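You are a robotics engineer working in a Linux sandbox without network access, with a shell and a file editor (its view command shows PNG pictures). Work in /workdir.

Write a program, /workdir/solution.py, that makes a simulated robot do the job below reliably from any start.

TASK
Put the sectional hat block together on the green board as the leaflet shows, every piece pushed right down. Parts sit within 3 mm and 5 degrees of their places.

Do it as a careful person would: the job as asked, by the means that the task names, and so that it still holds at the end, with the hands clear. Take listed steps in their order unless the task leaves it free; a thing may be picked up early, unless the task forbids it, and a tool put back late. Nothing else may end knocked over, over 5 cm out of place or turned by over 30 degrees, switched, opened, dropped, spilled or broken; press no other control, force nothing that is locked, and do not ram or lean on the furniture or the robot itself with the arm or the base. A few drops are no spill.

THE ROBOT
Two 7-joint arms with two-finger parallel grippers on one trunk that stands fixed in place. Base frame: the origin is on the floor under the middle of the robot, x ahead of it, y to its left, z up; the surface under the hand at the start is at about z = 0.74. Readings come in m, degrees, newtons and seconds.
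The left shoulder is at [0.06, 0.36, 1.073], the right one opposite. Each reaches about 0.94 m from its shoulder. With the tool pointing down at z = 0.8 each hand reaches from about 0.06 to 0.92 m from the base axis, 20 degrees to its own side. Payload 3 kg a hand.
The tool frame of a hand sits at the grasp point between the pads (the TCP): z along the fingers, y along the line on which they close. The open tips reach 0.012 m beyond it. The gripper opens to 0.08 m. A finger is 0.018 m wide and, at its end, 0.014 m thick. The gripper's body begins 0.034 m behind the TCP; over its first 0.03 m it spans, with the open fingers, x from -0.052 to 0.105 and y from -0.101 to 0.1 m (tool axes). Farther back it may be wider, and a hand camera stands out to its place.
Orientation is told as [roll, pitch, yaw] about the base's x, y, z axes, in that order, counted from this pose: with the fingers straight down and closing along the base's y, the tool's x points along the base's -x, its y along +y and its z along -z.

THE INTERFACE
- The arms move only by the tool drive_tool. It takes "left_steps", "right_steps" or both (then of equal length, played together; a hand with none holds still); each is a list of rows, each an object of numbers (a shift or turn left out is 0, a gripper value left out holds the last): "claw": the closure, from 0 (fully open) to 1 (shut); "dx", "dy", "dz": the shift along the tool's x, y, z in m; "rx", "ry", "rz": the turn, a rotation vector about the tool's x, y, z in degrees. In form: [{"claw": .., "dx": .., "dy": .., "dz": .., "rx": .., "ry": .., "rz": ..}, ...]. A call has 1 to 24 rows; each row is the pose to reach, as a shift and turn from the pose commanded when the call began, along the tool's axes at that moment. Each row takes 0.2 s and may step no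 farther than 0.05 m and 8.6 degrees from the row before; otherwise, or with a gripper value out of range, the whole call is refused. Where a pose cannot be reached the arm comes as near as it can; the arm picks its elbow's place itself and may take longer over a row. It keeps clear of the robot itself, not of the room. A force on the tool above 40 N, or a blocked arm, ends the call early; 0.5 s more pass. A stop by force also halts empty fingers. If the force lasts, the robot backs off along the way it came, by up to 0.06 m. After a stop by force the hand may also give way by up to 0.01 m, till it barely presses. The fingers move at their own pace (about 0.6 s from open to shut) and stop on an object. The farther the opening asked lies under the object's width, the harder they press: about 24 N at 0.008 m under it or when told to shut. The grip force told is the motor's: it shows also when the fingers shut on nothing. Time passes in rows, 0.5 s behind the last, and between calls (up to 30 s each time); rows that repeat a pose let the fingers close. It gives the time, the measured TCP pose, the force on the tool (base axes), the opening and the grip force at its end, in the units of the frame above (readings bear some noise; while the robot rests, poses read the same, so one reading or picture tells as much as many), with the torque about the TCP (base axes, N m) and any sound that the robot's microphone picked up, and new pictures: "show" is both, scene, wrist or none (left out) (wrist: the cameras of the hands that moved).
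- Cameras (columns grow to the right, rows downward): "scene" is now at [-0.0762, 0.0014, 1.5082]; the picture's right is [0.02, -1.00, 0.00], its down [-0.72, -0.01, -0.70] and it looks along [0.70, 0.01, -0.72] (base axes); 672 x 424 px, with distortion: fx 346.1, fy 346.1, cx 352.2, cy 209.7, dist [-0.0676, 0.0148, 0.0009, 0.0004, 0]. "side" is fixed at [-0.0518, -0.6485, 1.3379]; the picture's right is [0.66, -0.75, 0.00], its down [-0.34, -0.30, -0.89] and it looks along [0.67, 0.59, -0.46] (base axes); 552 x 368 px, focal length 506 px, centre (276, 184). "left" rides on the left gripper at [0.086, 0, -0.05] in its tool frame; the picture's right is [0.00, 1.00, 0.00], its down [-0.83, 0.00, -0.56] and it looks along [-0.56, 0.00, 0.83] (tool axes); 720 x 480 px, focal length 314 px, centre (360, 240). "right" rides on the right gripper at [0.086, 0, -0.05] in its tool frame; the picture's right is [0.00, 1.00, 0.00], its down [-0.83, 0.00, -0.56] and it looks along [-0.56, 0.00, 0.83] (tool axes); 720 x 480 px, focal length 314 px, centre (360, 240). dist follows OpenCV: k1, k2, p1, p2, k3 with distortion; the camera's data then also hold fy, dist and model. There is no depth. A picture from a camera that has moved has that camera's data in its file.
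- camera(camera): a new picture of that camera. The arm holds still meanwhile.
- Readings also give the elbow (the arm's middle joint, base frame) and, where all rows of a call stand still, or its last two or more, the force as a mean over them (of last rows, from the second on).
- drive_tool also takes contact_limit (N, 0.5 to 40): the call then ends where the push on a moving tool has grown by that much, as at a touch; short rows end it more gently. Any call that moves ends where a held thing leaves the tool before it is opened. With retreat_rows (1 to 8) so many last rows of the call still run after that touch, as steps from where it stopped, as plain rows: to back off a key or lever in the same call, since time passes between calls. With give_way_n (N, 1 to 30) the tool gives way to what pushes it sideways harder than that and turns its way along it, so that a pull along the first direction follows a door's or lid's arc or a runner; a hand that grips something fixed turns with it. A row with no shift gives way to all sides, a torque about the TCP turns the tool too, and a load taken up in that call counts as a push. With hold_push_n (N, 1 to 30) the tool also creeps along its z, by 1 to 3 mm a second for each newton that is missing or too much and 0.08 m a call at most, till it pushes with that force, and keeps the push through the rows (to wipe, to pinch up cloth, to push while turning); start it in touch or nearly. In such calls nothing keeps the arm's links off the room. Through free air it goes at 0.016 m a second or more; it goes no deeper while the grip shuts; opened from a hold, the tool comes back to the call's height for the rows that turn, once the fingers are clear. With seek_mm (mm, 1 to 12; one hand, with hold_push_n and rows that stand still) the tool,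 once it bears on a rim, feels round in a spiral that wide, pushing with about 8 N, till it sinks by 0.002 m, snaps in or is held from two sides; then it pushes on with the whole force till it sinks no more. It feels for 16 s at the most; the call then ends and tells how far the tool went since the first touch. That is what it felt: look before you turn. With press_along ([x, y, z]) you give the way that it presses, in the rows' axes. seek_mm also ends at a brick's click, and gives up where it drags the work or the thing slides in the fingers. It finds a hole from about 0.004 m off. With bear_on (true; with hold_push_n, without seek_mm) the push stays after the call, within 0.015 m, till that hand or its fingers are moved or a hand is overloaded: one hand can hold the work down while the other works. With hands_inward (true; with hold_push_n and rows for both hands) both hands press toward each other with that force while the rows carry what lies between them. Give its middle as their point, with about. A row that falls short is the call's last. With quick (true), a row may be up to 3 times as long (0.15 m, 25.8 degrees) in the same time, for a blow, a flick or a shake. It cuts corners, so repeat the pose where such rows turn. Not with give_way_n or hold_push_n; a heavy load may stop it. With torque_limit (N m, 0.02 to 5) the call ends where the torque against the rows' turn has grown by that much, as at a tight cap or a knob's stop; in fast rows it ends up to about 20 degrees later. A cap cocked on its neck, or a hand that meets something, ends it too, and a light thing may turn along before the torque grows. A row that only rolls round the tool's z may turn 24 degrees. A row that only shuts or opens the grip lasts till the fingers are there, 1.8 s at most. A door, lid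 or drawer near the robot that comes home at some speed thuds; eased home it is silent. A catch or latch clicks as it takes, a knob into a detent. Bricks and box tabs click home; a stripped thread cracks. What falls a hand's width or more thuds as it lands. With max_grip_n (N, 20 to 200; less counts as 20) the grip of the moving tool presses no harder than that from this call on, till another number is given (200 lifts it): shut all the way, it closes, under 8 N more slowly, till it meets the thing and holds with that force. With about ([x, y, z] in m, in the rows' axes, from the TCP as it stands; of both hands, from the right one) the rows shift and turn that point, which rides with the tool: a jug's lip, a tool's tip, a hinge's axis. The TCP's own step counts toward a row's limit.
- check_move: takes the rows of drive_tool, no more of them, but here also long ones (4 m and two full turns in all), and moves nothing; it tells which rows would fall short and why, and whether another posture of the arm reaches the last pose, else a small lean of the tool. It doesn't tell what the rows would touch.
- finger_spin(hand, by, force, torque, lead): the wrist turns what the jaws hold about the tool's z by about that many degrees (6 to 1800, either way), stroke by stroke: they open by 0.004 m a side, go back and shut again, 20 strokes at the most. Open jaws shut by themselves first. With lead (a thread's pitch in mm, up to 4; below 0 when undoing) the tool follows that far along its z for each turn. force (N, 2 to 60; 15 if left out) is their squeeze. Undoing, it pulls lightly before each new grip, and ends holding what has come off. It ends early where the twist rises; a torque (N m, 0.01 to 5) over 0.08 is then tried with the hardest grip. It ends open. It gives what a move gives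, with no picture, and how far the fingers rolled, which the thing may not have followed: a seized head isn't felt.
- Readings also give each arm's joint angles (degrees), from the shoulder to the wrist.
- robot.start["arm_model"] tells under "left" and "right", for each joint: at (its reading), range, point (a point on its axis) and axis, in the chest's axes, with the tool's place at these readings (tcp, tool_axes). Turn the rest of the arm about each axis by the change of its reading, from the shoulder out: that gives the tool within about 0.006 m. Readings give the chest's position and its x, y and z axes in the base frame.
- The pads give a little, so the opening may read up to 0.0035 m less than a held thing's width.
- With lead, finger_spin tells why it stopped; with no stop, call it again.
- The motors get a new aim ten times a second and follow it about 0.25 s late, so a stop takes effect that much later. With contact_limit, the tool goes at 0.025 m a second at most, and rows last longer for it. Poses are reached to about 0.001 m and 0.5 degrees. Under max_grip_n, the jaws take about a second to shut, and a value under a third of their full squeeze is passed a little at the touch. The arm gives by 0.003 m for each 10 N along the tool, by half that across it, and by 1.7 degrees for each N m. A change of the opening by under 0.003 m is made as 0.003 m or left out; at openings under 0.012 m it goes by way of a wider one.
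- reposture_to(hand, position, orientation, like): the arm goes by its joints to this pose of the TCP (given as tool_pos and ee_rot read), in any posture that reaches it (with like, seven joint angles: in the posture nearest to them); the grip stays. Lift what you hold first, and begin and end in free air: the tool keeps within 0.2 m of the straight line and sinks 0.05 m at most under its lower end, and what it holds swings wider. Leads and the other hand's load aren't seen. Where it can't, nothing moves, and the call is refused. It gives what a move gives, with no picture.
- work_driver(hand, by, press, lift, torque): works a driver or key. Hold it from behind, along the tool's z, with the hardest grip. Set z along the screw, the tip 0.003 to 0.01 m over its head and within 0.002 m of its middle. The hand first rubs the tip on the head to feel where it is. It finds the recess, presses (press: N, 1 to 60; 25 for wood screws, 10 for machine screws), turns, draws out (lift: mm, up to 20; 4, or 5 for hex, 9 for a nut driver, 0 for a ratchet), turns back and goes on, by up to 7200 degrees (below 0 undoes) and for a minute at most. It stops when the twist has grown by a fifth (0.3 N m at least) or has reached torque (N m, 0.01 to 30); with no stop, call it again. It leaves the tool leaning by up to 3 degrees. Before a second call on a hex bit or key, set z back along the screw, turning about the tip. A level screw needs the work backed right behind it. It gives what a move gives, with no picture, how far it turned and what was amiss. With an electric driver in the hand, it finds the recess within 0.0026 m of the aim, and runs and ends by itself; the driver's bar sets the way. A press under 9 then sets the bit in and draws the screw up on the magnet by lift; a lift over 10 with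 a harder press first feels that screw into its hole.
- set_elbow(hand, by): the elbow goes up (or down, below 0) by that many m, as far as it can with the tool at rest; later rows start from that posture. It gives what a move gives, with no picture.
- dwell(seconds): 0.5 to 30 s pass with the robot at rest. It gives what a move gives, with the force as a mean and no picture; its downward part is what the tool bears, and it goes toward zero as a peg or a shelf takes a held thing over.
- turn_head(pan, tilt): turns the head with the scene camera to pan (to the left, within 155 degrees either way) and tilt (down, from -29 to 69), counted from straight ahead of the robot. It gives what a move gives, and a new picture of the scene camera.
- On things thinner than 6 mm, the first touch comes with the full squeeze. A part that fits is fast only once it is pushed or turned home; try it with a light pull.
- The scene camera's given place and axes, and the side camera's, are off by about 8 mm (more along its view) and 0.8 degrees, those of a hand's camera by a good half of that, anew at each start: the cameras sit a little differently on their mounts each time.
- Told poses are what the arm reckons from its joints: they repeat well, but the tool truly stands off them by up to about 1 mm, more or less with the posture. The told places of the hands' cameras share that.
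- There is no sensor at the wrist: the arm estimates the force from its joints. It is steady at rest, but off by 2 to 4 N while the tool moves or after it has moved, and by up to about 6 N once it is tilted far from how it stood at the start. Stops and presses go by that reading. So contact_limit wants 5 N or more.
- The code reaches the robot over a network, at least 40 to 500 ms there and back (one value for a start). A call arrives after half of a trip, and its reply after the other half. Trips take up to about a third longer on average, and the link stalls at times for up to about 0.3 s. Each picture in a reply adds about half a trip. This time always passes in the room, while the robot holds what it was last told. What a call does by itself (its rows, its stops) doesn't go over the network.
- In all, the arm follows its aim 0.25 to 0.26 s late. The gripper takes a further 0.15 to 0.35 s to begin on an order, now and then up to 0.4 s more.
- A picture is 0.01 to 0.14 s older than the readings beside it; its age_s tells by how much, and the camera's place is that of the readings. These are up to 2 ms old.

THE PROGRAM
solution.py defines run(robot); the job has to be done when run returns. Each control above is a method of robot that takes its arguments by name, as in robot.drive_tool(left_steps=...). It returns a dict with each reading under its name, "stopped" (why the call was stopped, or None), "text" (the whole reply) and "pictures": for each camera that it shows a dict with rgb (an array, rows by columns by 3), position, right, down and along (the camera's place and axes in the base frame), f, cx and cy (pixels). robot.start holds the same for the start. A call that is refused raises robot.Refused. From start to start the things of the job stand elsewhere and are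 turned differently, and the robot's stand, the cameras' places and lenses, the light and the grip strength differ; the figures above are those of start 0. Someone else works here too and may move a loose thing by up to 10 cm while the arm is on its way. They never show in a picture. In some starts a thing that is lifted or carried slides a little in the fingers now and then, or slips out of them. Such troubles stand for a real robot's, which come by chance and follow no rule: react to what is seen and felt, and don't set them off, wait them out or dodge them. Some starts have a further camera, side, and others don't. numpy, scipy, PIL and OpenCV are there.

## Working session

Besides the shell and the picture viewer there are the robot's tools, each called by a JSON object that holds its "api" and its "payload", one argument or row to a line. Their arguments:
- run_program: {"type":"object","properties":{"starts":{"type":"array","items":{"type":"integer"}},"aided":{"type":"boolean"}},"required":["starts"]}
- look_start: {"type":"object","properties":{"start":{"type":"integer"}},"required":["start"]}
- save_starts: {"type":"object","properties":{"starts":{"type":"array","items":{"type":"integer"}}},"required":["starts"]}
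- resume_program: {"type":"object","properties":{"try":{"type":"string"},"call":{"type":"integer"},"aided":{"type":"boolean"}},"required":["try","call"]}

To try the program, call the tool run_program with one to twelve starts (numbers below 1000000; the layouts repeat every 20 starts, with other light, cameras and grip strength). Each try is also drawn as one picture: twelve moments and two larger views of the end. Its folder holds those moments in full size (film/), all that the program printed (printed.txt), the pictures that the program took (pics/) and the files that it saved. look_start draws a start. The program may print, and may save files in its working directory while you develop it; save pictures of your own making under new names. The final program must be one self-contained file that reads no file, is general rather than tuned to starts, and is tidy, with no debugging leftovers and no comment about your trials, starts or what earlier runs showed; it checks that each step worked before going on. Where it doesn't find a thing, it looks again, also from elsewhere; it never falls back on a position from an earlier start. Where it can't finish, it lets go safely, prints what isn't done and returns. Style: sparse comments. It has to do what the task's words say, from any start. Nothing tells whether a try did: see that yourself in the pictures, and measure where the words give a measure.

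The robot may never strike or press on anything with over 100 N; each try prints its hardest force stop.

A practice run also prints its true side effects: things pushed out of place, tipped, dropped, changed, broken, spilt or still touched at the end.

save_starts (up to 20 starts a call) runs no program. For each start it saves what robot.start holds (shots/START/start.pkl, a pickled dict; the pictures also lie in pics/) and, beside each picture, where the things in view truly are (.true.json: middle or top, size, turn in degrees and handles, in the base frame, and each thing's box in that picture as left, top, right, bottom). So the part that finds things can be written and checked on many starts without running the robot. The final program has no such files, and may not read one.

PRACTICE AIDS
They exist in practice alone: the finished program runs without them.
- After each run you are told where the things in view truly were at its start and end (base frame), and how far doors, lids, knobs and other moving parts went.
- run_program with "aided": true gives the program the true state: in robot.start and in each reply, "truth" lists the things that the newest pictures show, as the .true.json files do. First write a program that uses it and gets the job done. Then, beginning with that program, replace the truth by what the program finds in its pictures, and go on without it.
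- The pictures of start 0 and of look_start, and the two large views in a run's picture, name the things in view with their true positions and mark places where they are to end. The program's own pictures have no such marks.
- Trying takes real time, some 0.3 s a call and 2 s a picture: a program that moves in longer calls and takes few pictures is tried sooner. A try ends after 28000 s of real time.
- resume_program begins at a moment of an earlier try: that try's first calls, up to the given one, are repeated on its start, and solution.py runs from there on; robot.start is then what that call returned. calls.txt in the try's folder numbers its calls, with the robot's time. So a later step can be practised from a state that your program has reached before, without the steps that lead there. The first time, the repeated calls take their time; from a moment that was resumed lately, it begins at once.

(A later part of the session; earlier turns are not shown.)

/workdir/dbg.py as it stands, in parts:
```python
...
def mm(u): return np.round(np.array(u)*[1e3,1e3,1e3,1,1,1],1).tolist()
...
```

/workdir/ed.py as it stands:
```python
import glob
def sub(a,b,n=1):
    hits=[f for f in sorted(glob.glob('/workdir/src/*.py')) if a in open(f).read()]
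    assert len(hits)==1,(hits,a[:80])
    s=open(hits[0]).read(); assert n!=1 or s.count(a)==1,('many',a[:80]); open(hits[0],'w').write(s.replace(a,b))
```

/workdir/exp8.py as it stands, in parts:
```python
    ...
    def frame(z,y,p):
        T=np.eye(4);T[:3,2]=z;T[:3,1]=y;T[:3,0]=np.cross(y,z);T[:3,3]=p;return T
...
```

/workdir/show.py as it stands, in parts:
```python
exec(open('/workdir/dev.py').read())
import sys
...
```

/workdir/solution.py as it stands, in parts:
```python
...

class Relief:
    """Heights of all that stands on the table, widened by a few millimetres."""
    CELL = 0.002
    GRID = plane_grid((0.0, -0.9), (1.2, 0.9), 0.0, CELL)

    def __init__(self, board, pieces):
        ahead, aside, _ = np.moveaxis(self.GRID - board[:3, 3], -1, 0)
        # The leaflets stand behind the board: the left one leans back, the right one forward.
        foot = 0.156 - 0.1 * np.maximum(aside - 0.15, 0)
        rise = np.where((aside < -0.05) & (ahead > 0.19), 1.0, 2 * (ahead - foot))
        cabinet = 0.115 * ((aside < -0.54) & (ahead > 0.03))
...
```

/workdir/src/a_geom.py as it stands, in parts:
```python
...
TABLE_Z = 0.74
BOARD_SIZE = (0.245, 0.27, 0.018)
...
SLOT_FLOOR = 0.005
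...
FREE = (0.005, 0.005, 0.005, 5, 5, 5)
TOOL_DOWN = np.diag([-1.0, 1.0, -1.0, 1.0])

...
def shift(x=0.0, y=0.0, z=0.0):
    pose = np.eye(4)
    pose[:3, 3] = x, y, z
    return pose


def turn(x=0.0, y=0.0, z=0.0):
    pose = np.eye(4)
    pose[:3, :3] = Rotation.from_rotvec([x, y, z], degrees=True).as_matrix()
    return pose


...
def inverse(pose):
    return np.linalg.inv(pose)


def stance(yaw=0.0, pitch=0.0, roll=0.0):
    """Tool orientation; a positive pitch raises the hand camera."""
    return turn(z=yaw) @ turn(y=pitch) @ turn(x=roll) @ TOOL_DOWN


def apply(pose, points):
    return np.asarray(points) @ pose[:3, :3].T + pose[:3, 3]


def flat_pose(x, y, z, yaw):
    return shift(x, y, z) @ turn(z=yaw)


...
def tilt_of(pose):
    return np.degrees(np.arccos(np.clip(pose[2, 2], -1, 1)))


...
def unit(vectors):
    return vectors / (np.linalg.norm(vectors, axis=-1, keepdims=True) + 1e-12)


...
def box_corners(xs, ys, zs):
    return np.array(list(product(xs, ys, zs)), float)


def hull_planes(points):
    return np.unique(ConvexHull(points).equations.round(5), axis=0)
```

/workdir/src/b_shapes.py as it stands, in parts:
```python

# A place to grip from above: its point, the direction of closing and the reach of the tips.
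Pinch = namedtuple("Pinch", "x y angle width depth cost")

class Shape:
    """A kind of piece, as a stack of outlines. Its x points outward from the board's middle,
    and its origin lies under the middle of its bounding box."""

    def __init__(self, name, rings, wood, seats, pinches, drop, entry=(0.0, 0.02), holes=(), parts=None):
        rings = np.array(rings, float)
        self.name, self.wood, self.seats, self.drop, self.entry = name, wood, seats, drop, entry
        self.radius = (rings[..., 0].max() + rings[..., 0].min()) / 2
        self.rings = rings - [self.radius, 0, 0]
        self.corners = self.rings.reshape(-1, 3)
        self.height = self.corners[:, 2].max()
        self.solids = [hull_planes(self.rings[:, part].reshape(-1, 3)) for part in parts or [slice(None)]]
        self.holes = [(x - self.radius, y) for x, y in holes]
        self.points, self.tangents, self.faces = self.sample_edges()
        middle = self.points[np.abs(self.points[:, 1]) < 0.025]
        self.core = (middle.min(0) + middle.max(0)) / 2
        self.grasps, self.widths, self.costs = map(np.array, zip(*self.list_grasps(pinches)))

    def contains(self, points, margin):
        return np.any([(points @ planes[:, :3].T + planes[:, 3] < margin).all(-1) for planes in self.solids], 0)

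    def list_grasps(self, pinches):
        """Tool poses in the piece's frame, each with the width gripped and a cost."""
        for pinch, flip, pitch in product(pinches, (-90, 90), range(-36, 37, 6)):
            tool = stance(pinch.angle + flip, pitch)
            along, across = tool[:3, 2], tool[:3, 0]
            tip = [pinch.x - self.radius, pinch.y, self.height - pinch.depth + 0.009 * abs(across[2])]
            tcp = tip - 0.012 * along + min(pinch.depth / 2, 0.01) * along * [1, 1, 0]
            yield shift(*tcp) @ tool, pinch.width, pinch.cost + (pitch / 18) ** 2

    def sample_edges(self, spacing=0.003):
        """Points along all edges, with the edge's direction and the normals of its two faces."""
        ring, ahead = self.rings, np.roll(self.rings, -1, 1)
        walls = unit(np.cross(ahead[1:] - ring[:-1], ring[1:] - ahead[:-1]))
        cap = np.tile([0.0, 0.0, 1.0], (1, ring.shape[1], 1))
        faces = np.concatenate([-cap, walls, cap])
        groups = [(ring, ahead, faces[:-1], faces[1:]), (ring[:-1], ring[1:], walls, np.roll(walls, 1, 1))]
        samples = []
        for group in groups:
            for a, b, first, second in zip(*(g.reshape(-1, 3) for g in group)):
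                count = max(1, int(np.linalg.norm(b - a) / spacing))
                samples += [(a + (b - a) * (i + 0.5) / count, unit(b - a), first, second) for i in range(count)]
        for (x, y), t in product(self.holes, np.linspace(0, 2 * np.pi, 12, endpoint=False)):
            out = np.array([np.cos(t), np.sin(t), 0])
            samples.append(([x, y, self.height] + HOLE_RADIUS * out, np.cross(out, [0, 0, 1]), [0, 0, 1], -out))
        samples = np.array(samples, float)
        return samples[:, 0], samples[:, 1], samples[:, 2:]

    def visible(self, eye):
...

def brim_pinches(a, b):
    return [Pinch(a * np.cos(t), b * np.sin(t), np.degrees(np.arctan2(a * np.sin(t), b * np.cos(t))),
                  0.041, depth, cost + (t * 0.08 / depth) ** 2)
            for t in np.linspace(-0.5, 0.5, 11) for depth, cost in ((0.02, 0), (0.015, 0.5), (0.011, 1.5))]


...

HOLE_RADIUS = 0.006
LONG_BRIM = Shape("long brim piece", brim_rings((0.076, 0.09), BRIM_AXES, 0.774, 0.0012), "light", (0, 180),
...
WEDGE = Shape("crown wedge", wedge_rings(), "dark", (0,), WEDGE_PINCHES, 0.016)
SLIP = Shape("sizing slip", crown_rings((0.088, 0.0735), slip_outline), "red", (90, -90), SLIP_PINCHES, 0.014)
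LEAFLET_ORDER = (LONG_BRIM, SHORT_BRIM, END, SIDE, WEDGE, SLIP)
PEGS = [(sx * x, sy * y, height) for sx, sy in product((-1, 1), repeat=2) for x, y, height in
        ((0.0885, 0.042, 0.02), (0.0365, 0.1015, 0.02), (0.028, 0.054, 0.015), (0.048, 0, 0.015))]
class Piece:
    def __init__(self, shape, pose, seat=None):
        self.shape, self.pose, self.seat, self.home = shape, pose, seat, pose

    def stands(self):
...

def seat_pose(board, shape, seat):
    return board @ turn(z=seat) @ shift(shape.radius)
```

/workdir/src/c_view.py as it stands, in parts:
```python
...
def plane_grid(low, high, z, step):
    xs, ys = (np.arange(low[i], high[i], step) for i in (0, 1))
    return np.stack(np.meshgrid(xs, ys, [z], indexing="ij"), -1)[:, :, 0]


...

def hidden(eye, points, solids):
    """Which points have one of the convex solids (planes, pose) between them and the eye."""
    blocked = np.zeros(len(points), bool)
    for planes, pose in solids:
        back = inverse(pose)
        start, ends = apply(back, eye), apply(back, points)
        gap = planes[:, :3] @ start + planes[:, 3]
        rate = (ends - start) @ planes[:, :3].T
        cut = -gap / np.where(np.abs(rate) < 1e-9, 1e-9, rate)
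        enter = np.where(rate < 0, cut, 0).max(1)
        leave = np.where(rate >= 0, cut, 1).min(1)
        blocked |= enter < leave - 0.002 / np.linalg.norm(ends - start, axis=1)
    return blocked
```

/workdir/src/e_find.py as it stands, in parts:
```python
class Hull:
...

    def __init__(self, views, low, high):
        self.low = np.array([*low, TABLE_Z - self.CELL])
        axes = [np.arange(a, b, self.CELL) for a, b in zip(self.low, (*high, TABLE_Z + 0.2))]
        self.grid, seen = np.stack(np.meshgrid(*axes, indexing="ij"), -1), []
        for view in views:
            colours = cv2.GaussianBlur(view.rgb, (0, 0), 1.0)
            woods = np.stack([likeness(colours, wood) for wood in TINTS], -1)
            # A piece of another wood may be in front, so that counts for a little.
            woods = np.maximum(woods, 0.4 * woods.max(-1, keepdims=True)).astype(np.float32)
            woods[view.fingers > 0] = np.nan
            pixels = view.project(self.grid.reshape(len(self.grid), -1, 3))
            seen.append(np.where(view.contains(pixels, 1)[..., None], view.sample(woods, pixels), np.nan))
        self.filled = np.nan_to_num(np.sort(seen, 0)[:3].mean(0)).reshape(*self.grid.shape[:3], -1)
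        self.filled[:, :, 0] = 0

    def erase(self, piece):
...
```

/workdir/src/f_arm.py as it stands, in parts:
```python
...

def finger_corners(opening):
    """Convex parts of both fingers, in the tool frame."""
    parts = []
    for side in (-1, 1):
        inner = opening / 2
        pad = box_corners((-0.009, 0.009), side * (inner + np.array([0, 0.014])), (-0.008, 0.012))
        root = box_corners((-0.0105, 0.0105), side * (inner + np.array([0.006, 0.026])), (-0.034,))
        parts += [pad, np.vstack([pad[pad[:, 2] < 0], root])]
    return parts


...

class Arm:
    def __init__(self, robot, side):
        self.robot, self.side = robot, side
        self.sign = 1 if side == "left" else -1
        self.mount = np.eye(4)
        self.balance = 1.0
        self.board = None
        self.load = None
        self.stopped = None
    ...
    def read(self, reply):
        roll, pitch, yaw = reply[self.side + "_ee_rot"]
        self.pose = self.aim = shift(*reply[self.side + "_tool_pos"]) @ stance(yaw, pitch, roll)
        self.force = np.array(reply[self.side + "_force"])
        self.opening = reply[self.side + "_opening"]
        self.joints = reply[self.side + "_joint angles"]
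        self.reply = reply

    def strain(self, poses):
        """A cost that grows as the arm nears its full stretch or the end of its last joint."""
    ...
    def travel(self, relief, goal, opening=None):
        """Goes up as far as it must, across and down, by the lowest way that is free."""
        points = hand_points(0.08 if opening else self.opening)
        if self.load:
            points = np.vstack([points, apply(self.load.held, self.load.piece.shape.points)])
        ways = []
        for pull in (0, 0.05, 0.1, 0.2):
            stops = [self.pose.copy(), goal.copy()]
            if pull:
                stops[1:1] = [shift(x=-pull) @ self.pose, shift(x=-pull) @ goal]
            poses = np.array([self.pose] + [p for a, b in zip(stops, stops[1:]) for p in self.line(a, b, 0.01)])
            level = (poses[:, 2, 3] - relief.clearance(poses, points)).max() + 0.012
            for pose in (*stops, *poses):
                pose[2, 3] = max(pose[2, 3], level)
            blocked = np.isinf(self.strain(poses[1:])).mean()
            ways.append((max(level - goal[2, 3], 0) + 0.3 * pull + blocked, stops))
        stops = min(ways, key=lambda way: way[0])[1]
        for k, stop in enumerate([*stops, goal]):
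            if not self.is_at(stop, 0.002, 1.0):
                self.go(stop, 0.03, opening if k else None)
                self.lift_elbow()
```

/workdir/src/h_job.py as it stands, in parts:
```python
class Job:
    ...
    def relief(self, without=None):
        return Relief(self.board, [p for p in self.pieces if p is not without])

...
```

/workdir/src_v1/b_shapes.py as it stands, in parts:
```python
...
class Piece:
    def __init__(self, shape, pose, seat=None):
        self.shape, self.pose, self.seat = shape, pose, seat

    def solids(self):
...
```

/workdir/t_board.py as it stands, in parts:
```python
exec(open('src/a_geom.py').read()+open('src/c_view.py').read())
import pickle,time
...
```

```bash
cd /workdir && cp -r src src_v2
python - <<'EOF'
from ed import sub
sub('''def hull_planes(points):
    return np.unique(ConvexHull(points).equations.round(5), axis=0)
''','''def hull_planes(points):
    return np.unique(ConvexHull(points).equations.round(5), axis=0)


def chords(planes, starts, directions):
    """Where lines enter and leave a convex solid, in multiples of their directions."""
    rate = directions @ planes[:, :3].T
    rate = np.where(np.abs(rate) < 1e-9, 1e-9, rate)
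    cut = -(starts @ planes[:, :3].T + planes[:, 3]) / rate
    return np.where(rate < 0, cut, -np.inf).max(-1), np.where(rate > 0, cut, np.inf).min(-1)
''')
sub('''def apply(pose, points):
    return np.asarray(points) @ pose[:3, :3].T + pose[:3, 3]
''','''def apply(pose, points):
    origin = pose[..., None, :3, 3] if pose.ndim > 2 else pose[:3, 3]
    return np.asarray(points) @ pose[..., :3, :3].swapaxes(-1, -2) + origin
''')
sub('''    return np.degrees(np.arccos(np.clip(pose[2, 2], -1, 1)))''','''    return np.degrees(np.arccos(np.clip(pose[..., 2, 2], -1, 1)))''')
s=open('src/c_view.py').read()
s=s[:s.index('def hidden(')]+'''def hidden(eye, points, solids):
    """Which points have one of the convex solids (planes, pose) between them and the eye."""
    blocked, rays = np.zeros(len(points), bool), points - eye
    for planes, pose in solids:
        enter, leave = chords(planes @ inverse(pose), eye, rays)
        blocked |= np.maximum(enter, 0) < np.minimum(leave, 1) - 0.002 / np.linalg.norm(rays, axis=1)
    return blocked
'''
open('src/c_view.py','w').write(s)

s=open('src/f_arm.py').read()
a,b=s.index('def finger_corners'),s.index('class Arm:')
open('src/f_arm.py','w').write(s[:a]+s[b:])
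open('src/aa_hand.py','w').write('''

# Boxes around the hand's body, rear housing, camera and wrist, in the tool frame.
HAND_BOXES = (((-0.028, 0.028), (-0.104, 0.104), (-0.1, -0.032)), ((-0.054, -0.028), (-0.07, 0.07), (-0.09, -0.04)),
              ((0.03, 0.107), (-0.02, 0.02), (-0.085, -0.038)), ((-0.06, 0.06), (-0.06, 0.06), (-0.25, -0.1)))
PAD = box_corners(np.linspace(-0.008, 0.008, 5), (0,), np.linspace(-0.007, 0.011, 10))


def finger_corners(opening):
    """Convex parts of both fingers."""
    parts = []
    for side in (-1, 1):
        pad = box_corners((-0.009, 0.009), side * (opening / 2 + np.array([0, 0.014])), (-0.008, 0.012))
        root = box_corners((-0.0105, 0.0105), side * (opening / 2 + np.array([0.006, 0.026])), (-0.034,))
        parts += [pad, np.vstack([pad[pad[:, 2] < 0], root])]
    return parts


def hand_outline():
    """Points on the hand, and for each how it moves along the tool's y as the fingers open."""
    body = []
    for box in HAND_BOXES:
        spacing = 0.011 if box[2][1] > -0.05 else 0.04
        xs, ys = (np.linspace(a, b, int((b - a) / spacing) + 2) for a, b in box[:2])
        body += [box_corners(xs, ys, box[2][1:]), box_corners(box[0], ys[::2], np.linspace(*box[2], 4)[:-1])]
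    finger = np.vstack([box_corners((-0.009, 0, 0.009), (0, 0.007, 0.014), (0.012,))] + [
        box_corners((-0.01, 0.01), (inner, outer), (z,))
        for inner, outer, z in ((0, 0.015, -0.002), (0.002, 0.018, -0.014), (0.004, 0.022, -0.024))])
    points = np.vstack(body + [finger, finger * [1, -1, 1]])
    spread = np.zeros(len(points))
    spread[-2 * len(finger):] = np.repeat([0.5, -0.5], len(finger))
    return points, spread[:, None] * [0, 1, 0]


HAND_POINTS, HAND_SPREAD = hand_outline()


def hand_points(opening):
    return HAND_POINTS + np.minimum(opening, 0.08)[..., None, None] * HAND_SPREAD


def hand_gap(points, opening=None):
    """How far a set of points keeps from all that the hand sweeps along its z; with an opening, the fingers count."""
    x, y, z = points[..., 0], np.abs(points[..., 1]), points[..., 2]
    gaps = [np.max([xs[0] - x, x - xs[1], y - ys[1], z - zs[1]], 0) for xs, ys, zs in HAND_BOXES]
    if opening is not None:
        gaps.append(np.max([np.abs(x) - 0.0105, y - np.asarray(opening)[..., None] / 2 - 0.026, z - 0.012], 0))
    return np.min(gaps, (0, -1))
''')

s=open('src/b_shapes.py').read()
a,b=s.index('# A place to grip from above'),s.index('    def sample_edges')
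s=s[:a]+'''class Shape:
    """A kind of piece, as a stack of outlines. Its x points outward from the board's middle, and its origin lies
    under the middle of its bounding box. It may be let go up to drop above its seat; entry tells how far out
    it comes down, and the height at which it moves over the seat."""

    def __init__(self, name, rings, wood, seats, pinches, drop, entry=(0.0, 0.02), holes=(), parts=None):
        rings = np.array(rings, float)
        self.name, self.wood, self.seats, self.drop, self.entry = name, wood, seats, drop, entry
        self.radius = (rings[..., 0].max() + rings[..., 0].min()) / 2
        self.rings = rings - [self.radius, 0, 0]
        self.corners = self.rings.reshape(-1, 3)
        self.height = self.corners[:, 2].max()
        parts = [self.rings[:, part].reshape(-1, 3) for part in parts or [slice(None)]]
        self.solids = [hull_planes(part) for part in parts]
        self.volume = sum(ConvexHull(part).volume for part in parts)
        self.holes = [(x - self.radius, y) for x, y in holes]
        self.points, self.tangents, self.faces = self.sample_edges()
        middle = self.points[np.abs(self.points[:, 1]) < 0.025]
        self.core = (middle.min(0) + middle.max(0)) / 2
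        grid = box_corners(*(np.linspace(a, b, int((b - a) / 0.011) + 2) for a, b in zip(self.corners.min(0), self.corners.max(0))))
        self.skin = np.vstack([self.points[::2], grid[self.contains(grid, 1e-4)]])
        self.grasps, self.widths, self.costs = map(np.concatenate, zip(*map(self.list_grasps, pinches)))

    def contains(self, points, margin):
        return np.any([(points @ planes[:, :3].T + planes[:, 3] < margin).all(-1) for planes in self.solids], 0)

    def list_grasps(self, pinch):
        """Tool poses from all around a pinch, with the widths gripped and a cost for a small or off-centre hold."""
        tools = shift(-self.radius) @ pinch @ AROUND
        closing = tools[:, :3, 1]
        enter, leave = np.swapaxes([chords(planes, apply(tools, PAD), closing[:, None]) for planes in self.solids], 0, 1)
        near, far = np.where(enter < leave, enter, 1).min(0), np.where(enter < leave, leave, -1).max(0)
        first, last = near.min(1, keepdims=True), far.max(1, keepdims=True)
        share = ((near < first + 0.003) & (far > last - 0.003) & (near < far)).mean(1)
        tools[:, :3, 3] += closing * (first + last) / 2
        lever = np.linalg.norm(np.cross((tools[:, :3, 3] - self.core) * [1, 1, 0.3], closing), axis=1)
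        good = (share > 0.17) & (hand_gap(apply(inverse(tools), self.skin)) > 0.001)
        cost = 2 * (1 / share[good] - 1) ** 1.5 + (lever[good] * self.volume / 4e-6 / share[good]) ** 2
        return tools[good], (last - first)[good, 0], cost

'''+s[b:]
a,b=s.index('def brim_pinches'),s.index('HOLE_RADIUS = 0.006')
s=s[:a]+'''def pinches(axis, xs, ys, zs):
    """Tool poses that close along one of the piece's axes, on a grid given in mm."""
    closing = {"x": stance(90), "y": stance(), "z": stance(roll=90)}[axis]
    return [shift(*point / 1000) @ closing for point in box_corners(xs, ys, zs)]


def brim_pinches(a, b):
    return [shift(a * np.cos(t), b * np.sin(t), z) @ stance(90 + np.degrees(np.arctan2(a * np.sin(t), b * np.cos(t))))
            for t in np.linspace(-0.5, 0.5, 11) for z in (0.016, 0.019, 0.022, 0.025, 0.028)]


AROUND = np.array([turn(z=flip) @ turn(y=angle) for flip in (0, 180) for angle in range(0, 360, 6)])
END_PINCHES = pinches("x", [59], [0], [20, 52, 57, 62]) + pinches("z", [50, 57, 64], range(-30, 31, 10), [37.5])
SIDE_PINCHES = pinches("x", [48], [-8, 0, 8], [18, 37, 52, 57, 62]) + pinches("y", [39, 47, 55], [0], [18, 37, 52, 60])
WEDGE_PINCHES = pinches("y", [-8, 0, 8], [0], [18, 37, 57, 74, 77]) + pinches("x", [0], [-8, 0, 8], [18, 37, 57])
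SLIP_PINCHES = (pinches("x", [26.5], [-55, -30, -15, 0, 15, 30, 55], [8, 37, 64, 76])
                + pinches("z", [14, 16.3, 36.7, 39], [-48, -40, -30, 0, 30, 40, 48], [37.5]))

'''+s[b:]
s=s.replace('''        self.shape, self.pose, self.seat, self.home = shape, pose, seat, pose
''','''        self.shape, self.pose, self.seat = shape, pose, seat
''')
open('src/b_shapes.py','w').write(s)
EOF
ls src; python - <<'EOF'
import time;t=time.time()
exec(open('/workdir/dev.py').read())
print(time.time()-t)
for sh in LEAFLET_ORDER:
    up=tilt_of(sh.grasps@TOOL_DOWN)<1
    print(sh.name,len(sh.grasps),len(sh.skin),'vol %.0f'%(sh.volume*1e6),'w',sh.widths.min().round(4),sh.widths.max().round(4))
    o=[k for k in np.nonzero(up)[0][::2] if sh.grasps[k][1,3]>=-1e-3]
    print('   ',' '.join('%s:%.1f'%(tuple((sh.grasps[k][:3,3]*1e3).round().astype(int).tolist()),sh.costs[k]) for k in o[:16]).replace(', ',','))
EOF
```

```text
a_geom.py
aa_hand.py
b_shapes.py
c_view.py
d_fit.py
e_find.py
f_arm.py
g_plan.py
h_job.py
2.591829776763916
long brim piece 1733 639 vol 167 w 0.0421 0.0432
    (10,0,16):0.3 (10,0,19):0.9 (10,0,22):1.4 (10,0,25):3.8 (10,0,28):6.6 (9,11,16):0.2 (9,11,19):0.6 (9,11,22):1.0 (9,11,25):2.9 (9,11,28):5.2 (8,22,16):0.8 (8,22,19):1.5 (8,22,22):2.3 (8,22,25):5.4 (8,22,28):9.1 (5,32,16):1.8
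short brim piece 1862 478 vol 152 w 0.0421 0.0437
    (12,0,16):0.3 (12,0,19):0.9 (12,0,22):1.4 (12,0,25):3.8 (12,0,28):6.5 (11,10,16):0.1 (11,10,19):0.5 (11,10,22):0.8 (11,10,25):2.6 (11,10,28):4.7 (10,19,16):0.5 (10,19,19):1.0 (10,19,22):1.6 (10,19,25):4.1 (10,19,28):7.0 (7,28,16):1.1
crown end piece 522 956 vol 430 w 0.058 0.075
    (0,0,52):0.2 (0,0,57):0.4 (0,0,62):0.8
crown side piece 1211 489 vol 175 w 0.0458 0.055
    (2,0,52):0.0 (2,0,57):0.1 (2,0,62):0.2 (2,8,52):0.2 (2,8,57):0.2 (2,8,62):0.3 (-7,0,52):0.1 (-7,0,60):0.2 (1,0,52):0.0 (1,0,60):0.1 (9,0,52):0.2 (9,0,60):0.2
crown wedge 1244 327 vol 143 w 0.0405 0.0471
    (-8,0,57):0.1 (-8,0,74):1.7 (-8,0,77):3.1 (0,0,57):0.0 (0,0,74):1.5 (0,0,77):2.7 (8,0,57):0.1 (8,0,74):1.7 (8,0,77):3.1 (0,0,57):0.0 (0,8,57):0.1
sizing slip 988 519 vol 62 w 0.006 0.075
    (0,0,64):0.0 (0,0,76):2.1 (0,15,64):0.1 (0,15,76):2.3 (0,30,64):0.2 (0,30,76):3.0 (0,55,64):0.8 (0,55,76):5.6
```

```bash
cd /workdir && python - <<'EOF'
from ed import sub
sub('''        enter, leave = np.swapaxes([chords(planes, apply(tools, PAD), closing[:, None]) for planes in self.solids], 0, 1)
''','''        enter, leave = np.swapaxes([chords(planes - [0, 0, 0, 1e-5], apply(tools, PAD), closing[:, None])
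                                    for planes in self.solids], 0, 1)
''')
s=open('src/g_plan.py').read()
print(s[:200])
s2=open('src/f_arm.py').read()
print('Relief' in s, 'class Relief' in s2)
EOF
cat > src/g_plan.py <<'EOF'


class Relief:
    """Heights of all that stands on the table, widened by a few millimetres."""
    CELL = 0.002
    GRID = plane_grid((0.0, -0.9), (1.2, 0.9), 0.0, CELL)

    def __init__(self, board, pieces, slots):
        self.heights = furniture_height(board, self.GRID).astype(np.float32)
        length, width, thickness = BOARD_SIZE
        blocks = [(box_corners((-length / 2, length / 2), (-width / 2, width / 2), (-thickness, 0)), board)]
        blocks += [(box_corners((x - 0.004, x + 0.004), (y - 0.004, y + 0.004), (0, z)), board) for x, y, z in PEGS]
        blocks += [(box_corners((-0.016, 0.016), (-0.046, 0.046), (-SLOT_FLOOR, 0.017)), slot) for slot in slots]
        for corners, pose in blocks:
            self.add(corners, [hull_planes(corners)], pose)
        for piece in pieces:
            self.add(piece.shape.corners, piece.shape.solids, piece.pose)
        disc = cv2.getStructuringElement(cv2.MORPH_ELLIPSE, (5, 5))
        self.heights = cv2.dilate(self.heights, disc)
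        self.wider = cv2.dilate(self.heights, disc)

    def cells(self, points):
        index = ((points[..., :2] - self.GRID[0, 0, :2]) / self.CELL + 0.5).astype(int)
        return np.clip(index, 0, np.array(self.heights.shape) - 1)

    def add(self, corners, solids, pose):
        cells = self.cells(apply(pose, corners))
        window = tuple(slice(a, b + 1) for a, b in zip(cells.min(0), cells.max(0)))
        for planes in solids:
            bottom, top = chords(planes @ inverse(pose), self.GRID[window], UP)
            self.heights[window] = np.maximum(self.heights[window], np.where(top > bottom, top, 0))

    def clearance(self, poses, points, wide=False):
        """How far each pose could sink before one of its points touches something."""
        world = apply(poses, points)
        cells = self.cells(world)
        return (world[..., 2] - (self.wider if wide else self.heights)[cells[..., 0], cells[..., 1]]).min(-1)


# An ending holds a cost for each grasp; its seat is None where the piece is only set down on the table.
Ending = namedtuple("Ending", "arm goal seat costs")
# With a skew the hand comes askew and the piece turns into it; air is the piece's pose for a handover.
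Plan = namedtuple("Plan", "cost piece arm grasp skew ending air", defaults=[None] * 6)
Load = namedtuple("Load", "piece held width")
SKEWS = (np.eye(4), turn(z=15), turn(z=-15), turn(x=10), turn(x=-10))
NO_PLAN = Plan(np.inf)


def cheapest(plans):
    return min(plans, key=lambda plan: plan.cost, default=NO_PLAN)


def slip_way(goal, rock, early=0.012):
    """Poses in which a slip enters its gap edge first, which nudges the wedge to the middle, and then
    dips into the brim with one end (rock: 1 or -1) before the other. The table is in mm and degrees."""
    #       out  along  up  lean  rock
    table = [(7, 0, 81, 20, 0), (7, 0, 74.3, 20, 0), (-2, 0, 71.3, 20, 0), (-2, 0, 69, 10, 0), (-1.2, 0, 65, 0, 0),
             (0, 0, 46, 0, 0), (0, -4, 30, 0, 7), (0, -4, 17, 0, 7), (0, 2, 17, 0, 7), (0, 2, 16, 0, 0),
             (0, 0, 1000 * early, 0, 0)]
    steps = [np.interp(np.linspace(0, 10, 31), range(11), column) for column in np.array(table).T]
    corner = shift(-0.003, 0.071 * rock)
    return [goal @ shift(out / 1000, rock * along / 1000, up / 1000) @ corner @ turn(-rock * dip, -lean) @ inverse(corner)
            for out, along, up, lean, dip in zip(*steps)]


def way_out(tools):
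    """The steepest direction in which the open fingers slide off a piece."""
    closing = tools[..., :3, 1]
    return unit(UP - closing * closing[..., 2:])


def finger_room(skew):
    return 0.024 if skew else 0.012


def pose_costs(arm, tools):
    tilt = tilt_of(tools @ TOOL_DOWN)
    return np.where(tilt < 64, (tilt / 25) ** 2 + arm.strain(tools), np.inf)


def pick_costs(arm, relief, shape, pose, skew=0):
    """What each grasp costs on a piece at the pose; the relief is without that piece."""
    tools = pose @ shape.grasps @ SKEWS[skew]
    cost = shape.costs / 2 + pose_costs(arm, tools) + 6 * bool(skew)
    cost[bool(skew) & (shape.widths + finger_room(skew) > 0.085)] = np.inf
    away = way_out(pose @ shape.grasps)
    checks = [(0, False, np.inf)] + [(back, False, np.inf) for back in (0.015, 0.04) if tilt_of(pose) > 3] + [(0, True, 1)]
    for back, wide, price in checks:
        usable = np.nonzero(cost < 40)[0]
        room = relief.clearance(moved(tools[usable], back * away[usable]), hand_points(shape.widths[usable] + finger_room(skew)), wide)
        cost[usable[room < 0.001]] += price
    return np.where(cost < 40, cost, np.inf)


def release_height(relief, tools, width):
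    """How far above its place a piece has to be let go, for the hand to stay clear."""
    return np.maximum(0.001 - relief.clearance(tools, hand_points(width + 0.008)), 0)


def seat_costs(arm, relief, shape, goal):
    tools = goal @ shape.grasps
    cost = shape.costs / 2 + pose_costs(arm, tools)
    if shape is SLIP:
        cost += np.min([arm.strain(np.array(slip_way(goal, rock))[::3, None] @ shape.grasps).max(0) for rock in (-1, 1)], 0)
    usable = np.isfinite(cost)
    early = release_height(relief, tools[usable], shape.widths[usable])
    cost[usable] += np.where(early > shape.drop, np.inf, early / 0.005)
    return cost


def free_spots(board, relief, shape):
    """Poses on the bare table in front of the board in which the piece has room around it."""
    reach = np.linalg.norm(shape.corners[:, :2], axis=1).max() + 0.02
    disc = plane_grid((-reach, -reach), (reach + 0.001, reach + 0.001), 0.001, 0.008).reshape(-1, 3)
    disc = disc[np.linalg.norm(disc[:, :2], axis=1) <= reach]
    spots = [shift(x, y, TABLE_Z) for x, y, _ in apply(board, box_corners(np.arange(-0.28, 0, 0.02), np.arange(-0.4, 0.41, 0.04), [0]))]
    spots = [spot for spot in spots if relief.clearance(spot, disc) > 0]
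    wishes = apply(board, [(-0.22, y, 0) for y in (0, -0.15, 0.15)])
    return [min(spots, key=lambda spot: np.linalg.norm(spot[:3, 3] - wish)) @ turn(z=yaw)
            for wish in wishes if spots for yaw in range(0, 360, 30)]


def hands_gap(first, first_width, second, second_width):
    """How far two hands on one piece keep apart, also while one of them comes or goes."""
    relative = inverse(first) @ second
    first_width, second_width = first_width + 0.01, second_width + 0.01
    return np.minimum(hand_gap(apply(relative, hand_points(second_width)), first_width),
                      hand_gap(apply(inverse(relative), hand_points(first_width)), second_width))


class Planner:
    """Finds the cheapest next move for one loose piece: straight to a seat, by way of the table,
    or from hand to hand."""

    def __init__(self, arms, board, relief, piece):
        self.arms, self.board, self.relief, self.piece, self.shape = arms, board, relief, piece, piece.shape
        self.taking = {arm: np.array([pick_costs(arm, relief, self.shape, piece.pose, skew) for skew in range(len(SKEWS))])
                       for arm in arms}
        self.spots = None

    def plan(self, seat):
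        goals = [(arm, seat_pose(arm.board, self.shape, seat + flip))
                 for arm in self.arms for flip in ((0, 180) if self.shape is WEDGE else (0,))]
        endings = [Ending(arm, goal, seat, seat_costs(arm, self.relief, self.shape, goal)) for arm, goal in goals]
        least = min(ending.costs.min() for ending in endings)
        plan = cheapest(map(self.with_one_hand, endings))
        if plan.cost > least + 6 and self.shape is not SLIP:
            endings += self.table_endings(endings)
            plan = cheapest(map(self.with_one_hand, endings))
        if plan.cost > least + 30:
            plan = cheapest([plan, *(self.with_handover(arm, endings) for arm in self.arms)])
        return plan

    def table_endings(self, seatings):
        if self.spots is None:
            self.spots = [(spot, {arm: pick_costs(arm, self.relief, self.shape, spot) for arm in self.arms})
                          for spot in free_spots(self.board, self.relief, self.shape)]
        return [Ending(arm, spot, None, there[arm] + 5 + min((there[end.arm] + end.costs).min() for end in seatings))
                for spot, there in self.spots for arm in self.arms]

    def with_one_hand(self, ending):
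        cost = self.taking[ending.arm] + ending.costs
        skew, grasp = np.unravel_index(cost.argmin(), cost.shape)
        return Plan(cost.min(), self.piece, ending.arm, grasp, skew, ending)

    def with_handover(self, giver, endings):
        grasps, widths = self.shape.grasps, self.shape.widths
        endings = [ending for ending in endings if ending.arm is not giver]
        onward = np.array([ending.costs for ending in endings])
        cost = self.taking[giver].min(0)[:, None] + onward.min(0) + self.shape.costs[:, None] / 2
        between = np.degrees(np.arccos(np.clip(grasps[:, :3, 2] @ grasps[:, :3, 2].T, -1, 1)))
        cost[(between < 50) | (between > 125)] = np.inf
        pairs = np.argsort((cost + (between / 50) ** 2).ravel())[:min(np.isfinite(cost).sum(), 30000)]
        plans = []
        for start in range(0, len(pairs), 500):
            first, second = np.unravel_index(pairs[start:start + 500], cost.shape)
            gaps = hands_gap(grasps[first], widths[first], grasps[second], widths[second])
            for a, b, gap in zip(first[gaps > 0.001], second[gaps > 0.001], gaps[gaps > 0.001]):
                ending = endings[onward[:, b].argmin()]
                extra, air = self.meeting(giver, a, ending.arm, b)
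                extra += 15 + max(0.01 - gap, 0) / 0.002
                plans.append(Plan(cost[a, b] + extra, self.piece, giver, a, self.taking[giver][:, a].argmin(), ending, air))
            if sum(np.isfinite(plan.cost) for plan in plans) > 150:
                break
        return cheapest(plans)

    def meeting(self, giver, first, taker, second):
        """The piece's best pose in the air for two grasps, each hand coming from its own side, and its cost."""
        tools = self.shape.grasps[[first, second]]
        up, left = -unit(tools[0, :3, 2] + tools[1, :3, 2]), giver.sign * unit(tools[1, :3, 2] - tools[0, :3, 2])
        frame = shift(*tools[:, :3, 3].mean(0))
        frame[:3, :3] = np.column_stack([np.cross(left, up), left, up])
        poses = MEETINGS @ inverse(frame)
        cost = MEETING_COSTS.copy()
        for arm, tool in zip((giver, taker), tools):
            cost += pose_costs(arm, poses @ tool)
        for k in np.argsort(cost)[:np.isfinite(cost).sum()]:
            if min(self.relief.clearance(poses[k] @ tools, hand_points(0.08)).min(),
                   self.relief.clearance(poses[k], self.shape.skin)) > 0.02:
                return cost[k], poses[k]
        return np.inf, None


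MEETING_GRID = box_corners((0.42, 0.48), (0.87, 0.92), range(-45, 46, 15))
MEETINGS = np.array([flat_pose(x, 0, z, yaw) for x, z, yaw in MEETING_GRID])
MEETING_COSTS = (((MEETING_GRID - [0.42, 0.87, 0]) / [0.1, 0.05, 25]) ** 2).sum(1)
EOF
python - <<'EOF'
import sys;sys.path.insert(0,'/workdir')
from ed import sub
s=open('/workdir/src/f_arm.py').read()
if 'class Relief' in s: open('/workdir/src/f_arm.py','w').write(s[:s.index('\n\nclass Relief')])
sub('''TOOL_DOWN = np.diag''','''UP = np.array([0.0, 0.0, 1.0])
TOOL_DOWN = np.diag''')
sub('''def turn(x=0.0''','''def moved(poses, offsets):
    """Poses shifted along the base's axes."""
    offsets = np.asarray(offsets)
    steps = np.zeros((*offsets.shape[:-1], 4, 4))
    steps[..., :3, 3] = offsets
    return poses + steps


def turn(x=0.0''')
sub('''def seat_pose(board, shape, seat):
    return board @ turn(z=seat) @ shift(shape.radius)
''','''def seat_pose(board, shape, seat):
    return board @ turn(z=seat) @ shift(shape.radius)


def furniture_height(board, points):
    """The table with the two leaflets behind the board (one leans back, one forward) and the cabinet beside it."""
    ahead, aside, _ = np.moveaxis(apply(inverse(board), points), -1, 0)
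    foot = 0.156 - 0.1 * np.maximum(aside - 0.15, 0)
    leaflets = np.where((aside < -0.05) & (ahead > 0.19), 1.0, 2 * (ahead - foot))
    return TABLE_Z + np.clip(leaflets, 0.115 * ((aside < -0.54) & (ahead > 0.03)), 0.27)


def on_bench(board, points):
    ahead, aside, _ = np.moveaxis(apply(inverse(board), points), -1, 0)
    return (ahead > -0.39) & (aside > -0.55) & (aside < 0.6) & (points[..., 2] > furniture_height(board, points) - 0.001)

''')
sub('''    def __init__(self, views, low, high):''','''    def __init__(self, views, board, low, high):''')
sub('''        self.filled[:, :, 0] = 0
''','''        self.filled[~on_bench(board, self.grid)] = 0
''')
sub('self.load.piece.shape.points)])','self.load.piece.shape.skin)])')
EOF
tail -30 src/f_arm.py | head -8; grep -n "^class\|^def" src/f_arm.py
```

```text
class Relief:
    """Heights of all that stands on the table, widened by a few millimetres."""
    CELL = 0.002
    GRID = plane_grid((0.0, -0.9), (1.2, 0.9), 0.0, CELL)

    def __init__(self, boar
True False
        """A free and reachable tool pose, near the wished yaw and pitch, that looks at the target."""
        sight = np.array([-np.sin(np.radians(22)), 0, np.cos(np.radians(22))])
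        offsets = np.array(list(product(range(-180, 180, 15), range(-30, 31, 10), (0, 0.05, 0.1))))
        poses = np.array([shift(*target) @ stance(yaw + a, pitch + b)
                          @ shift(*(-(distance + c) * sight - self.camera[:3, 3])) for a, b, c in offsets])
        cost = ((offsets / [30, 12, 0.04]) ** 2).sum(1) + self.strain(poses)
        cost[(relief.clearance(poses, hand_points(0.08)) < 0.012) | (poses[:, 2, 3] < TABLE_Z + 0.11)] = np.inf
        return poses[cost.argmin()] if np.isfinite(cost.min()) else None
3:class Trouble(Exception):
7:class Arm:
```

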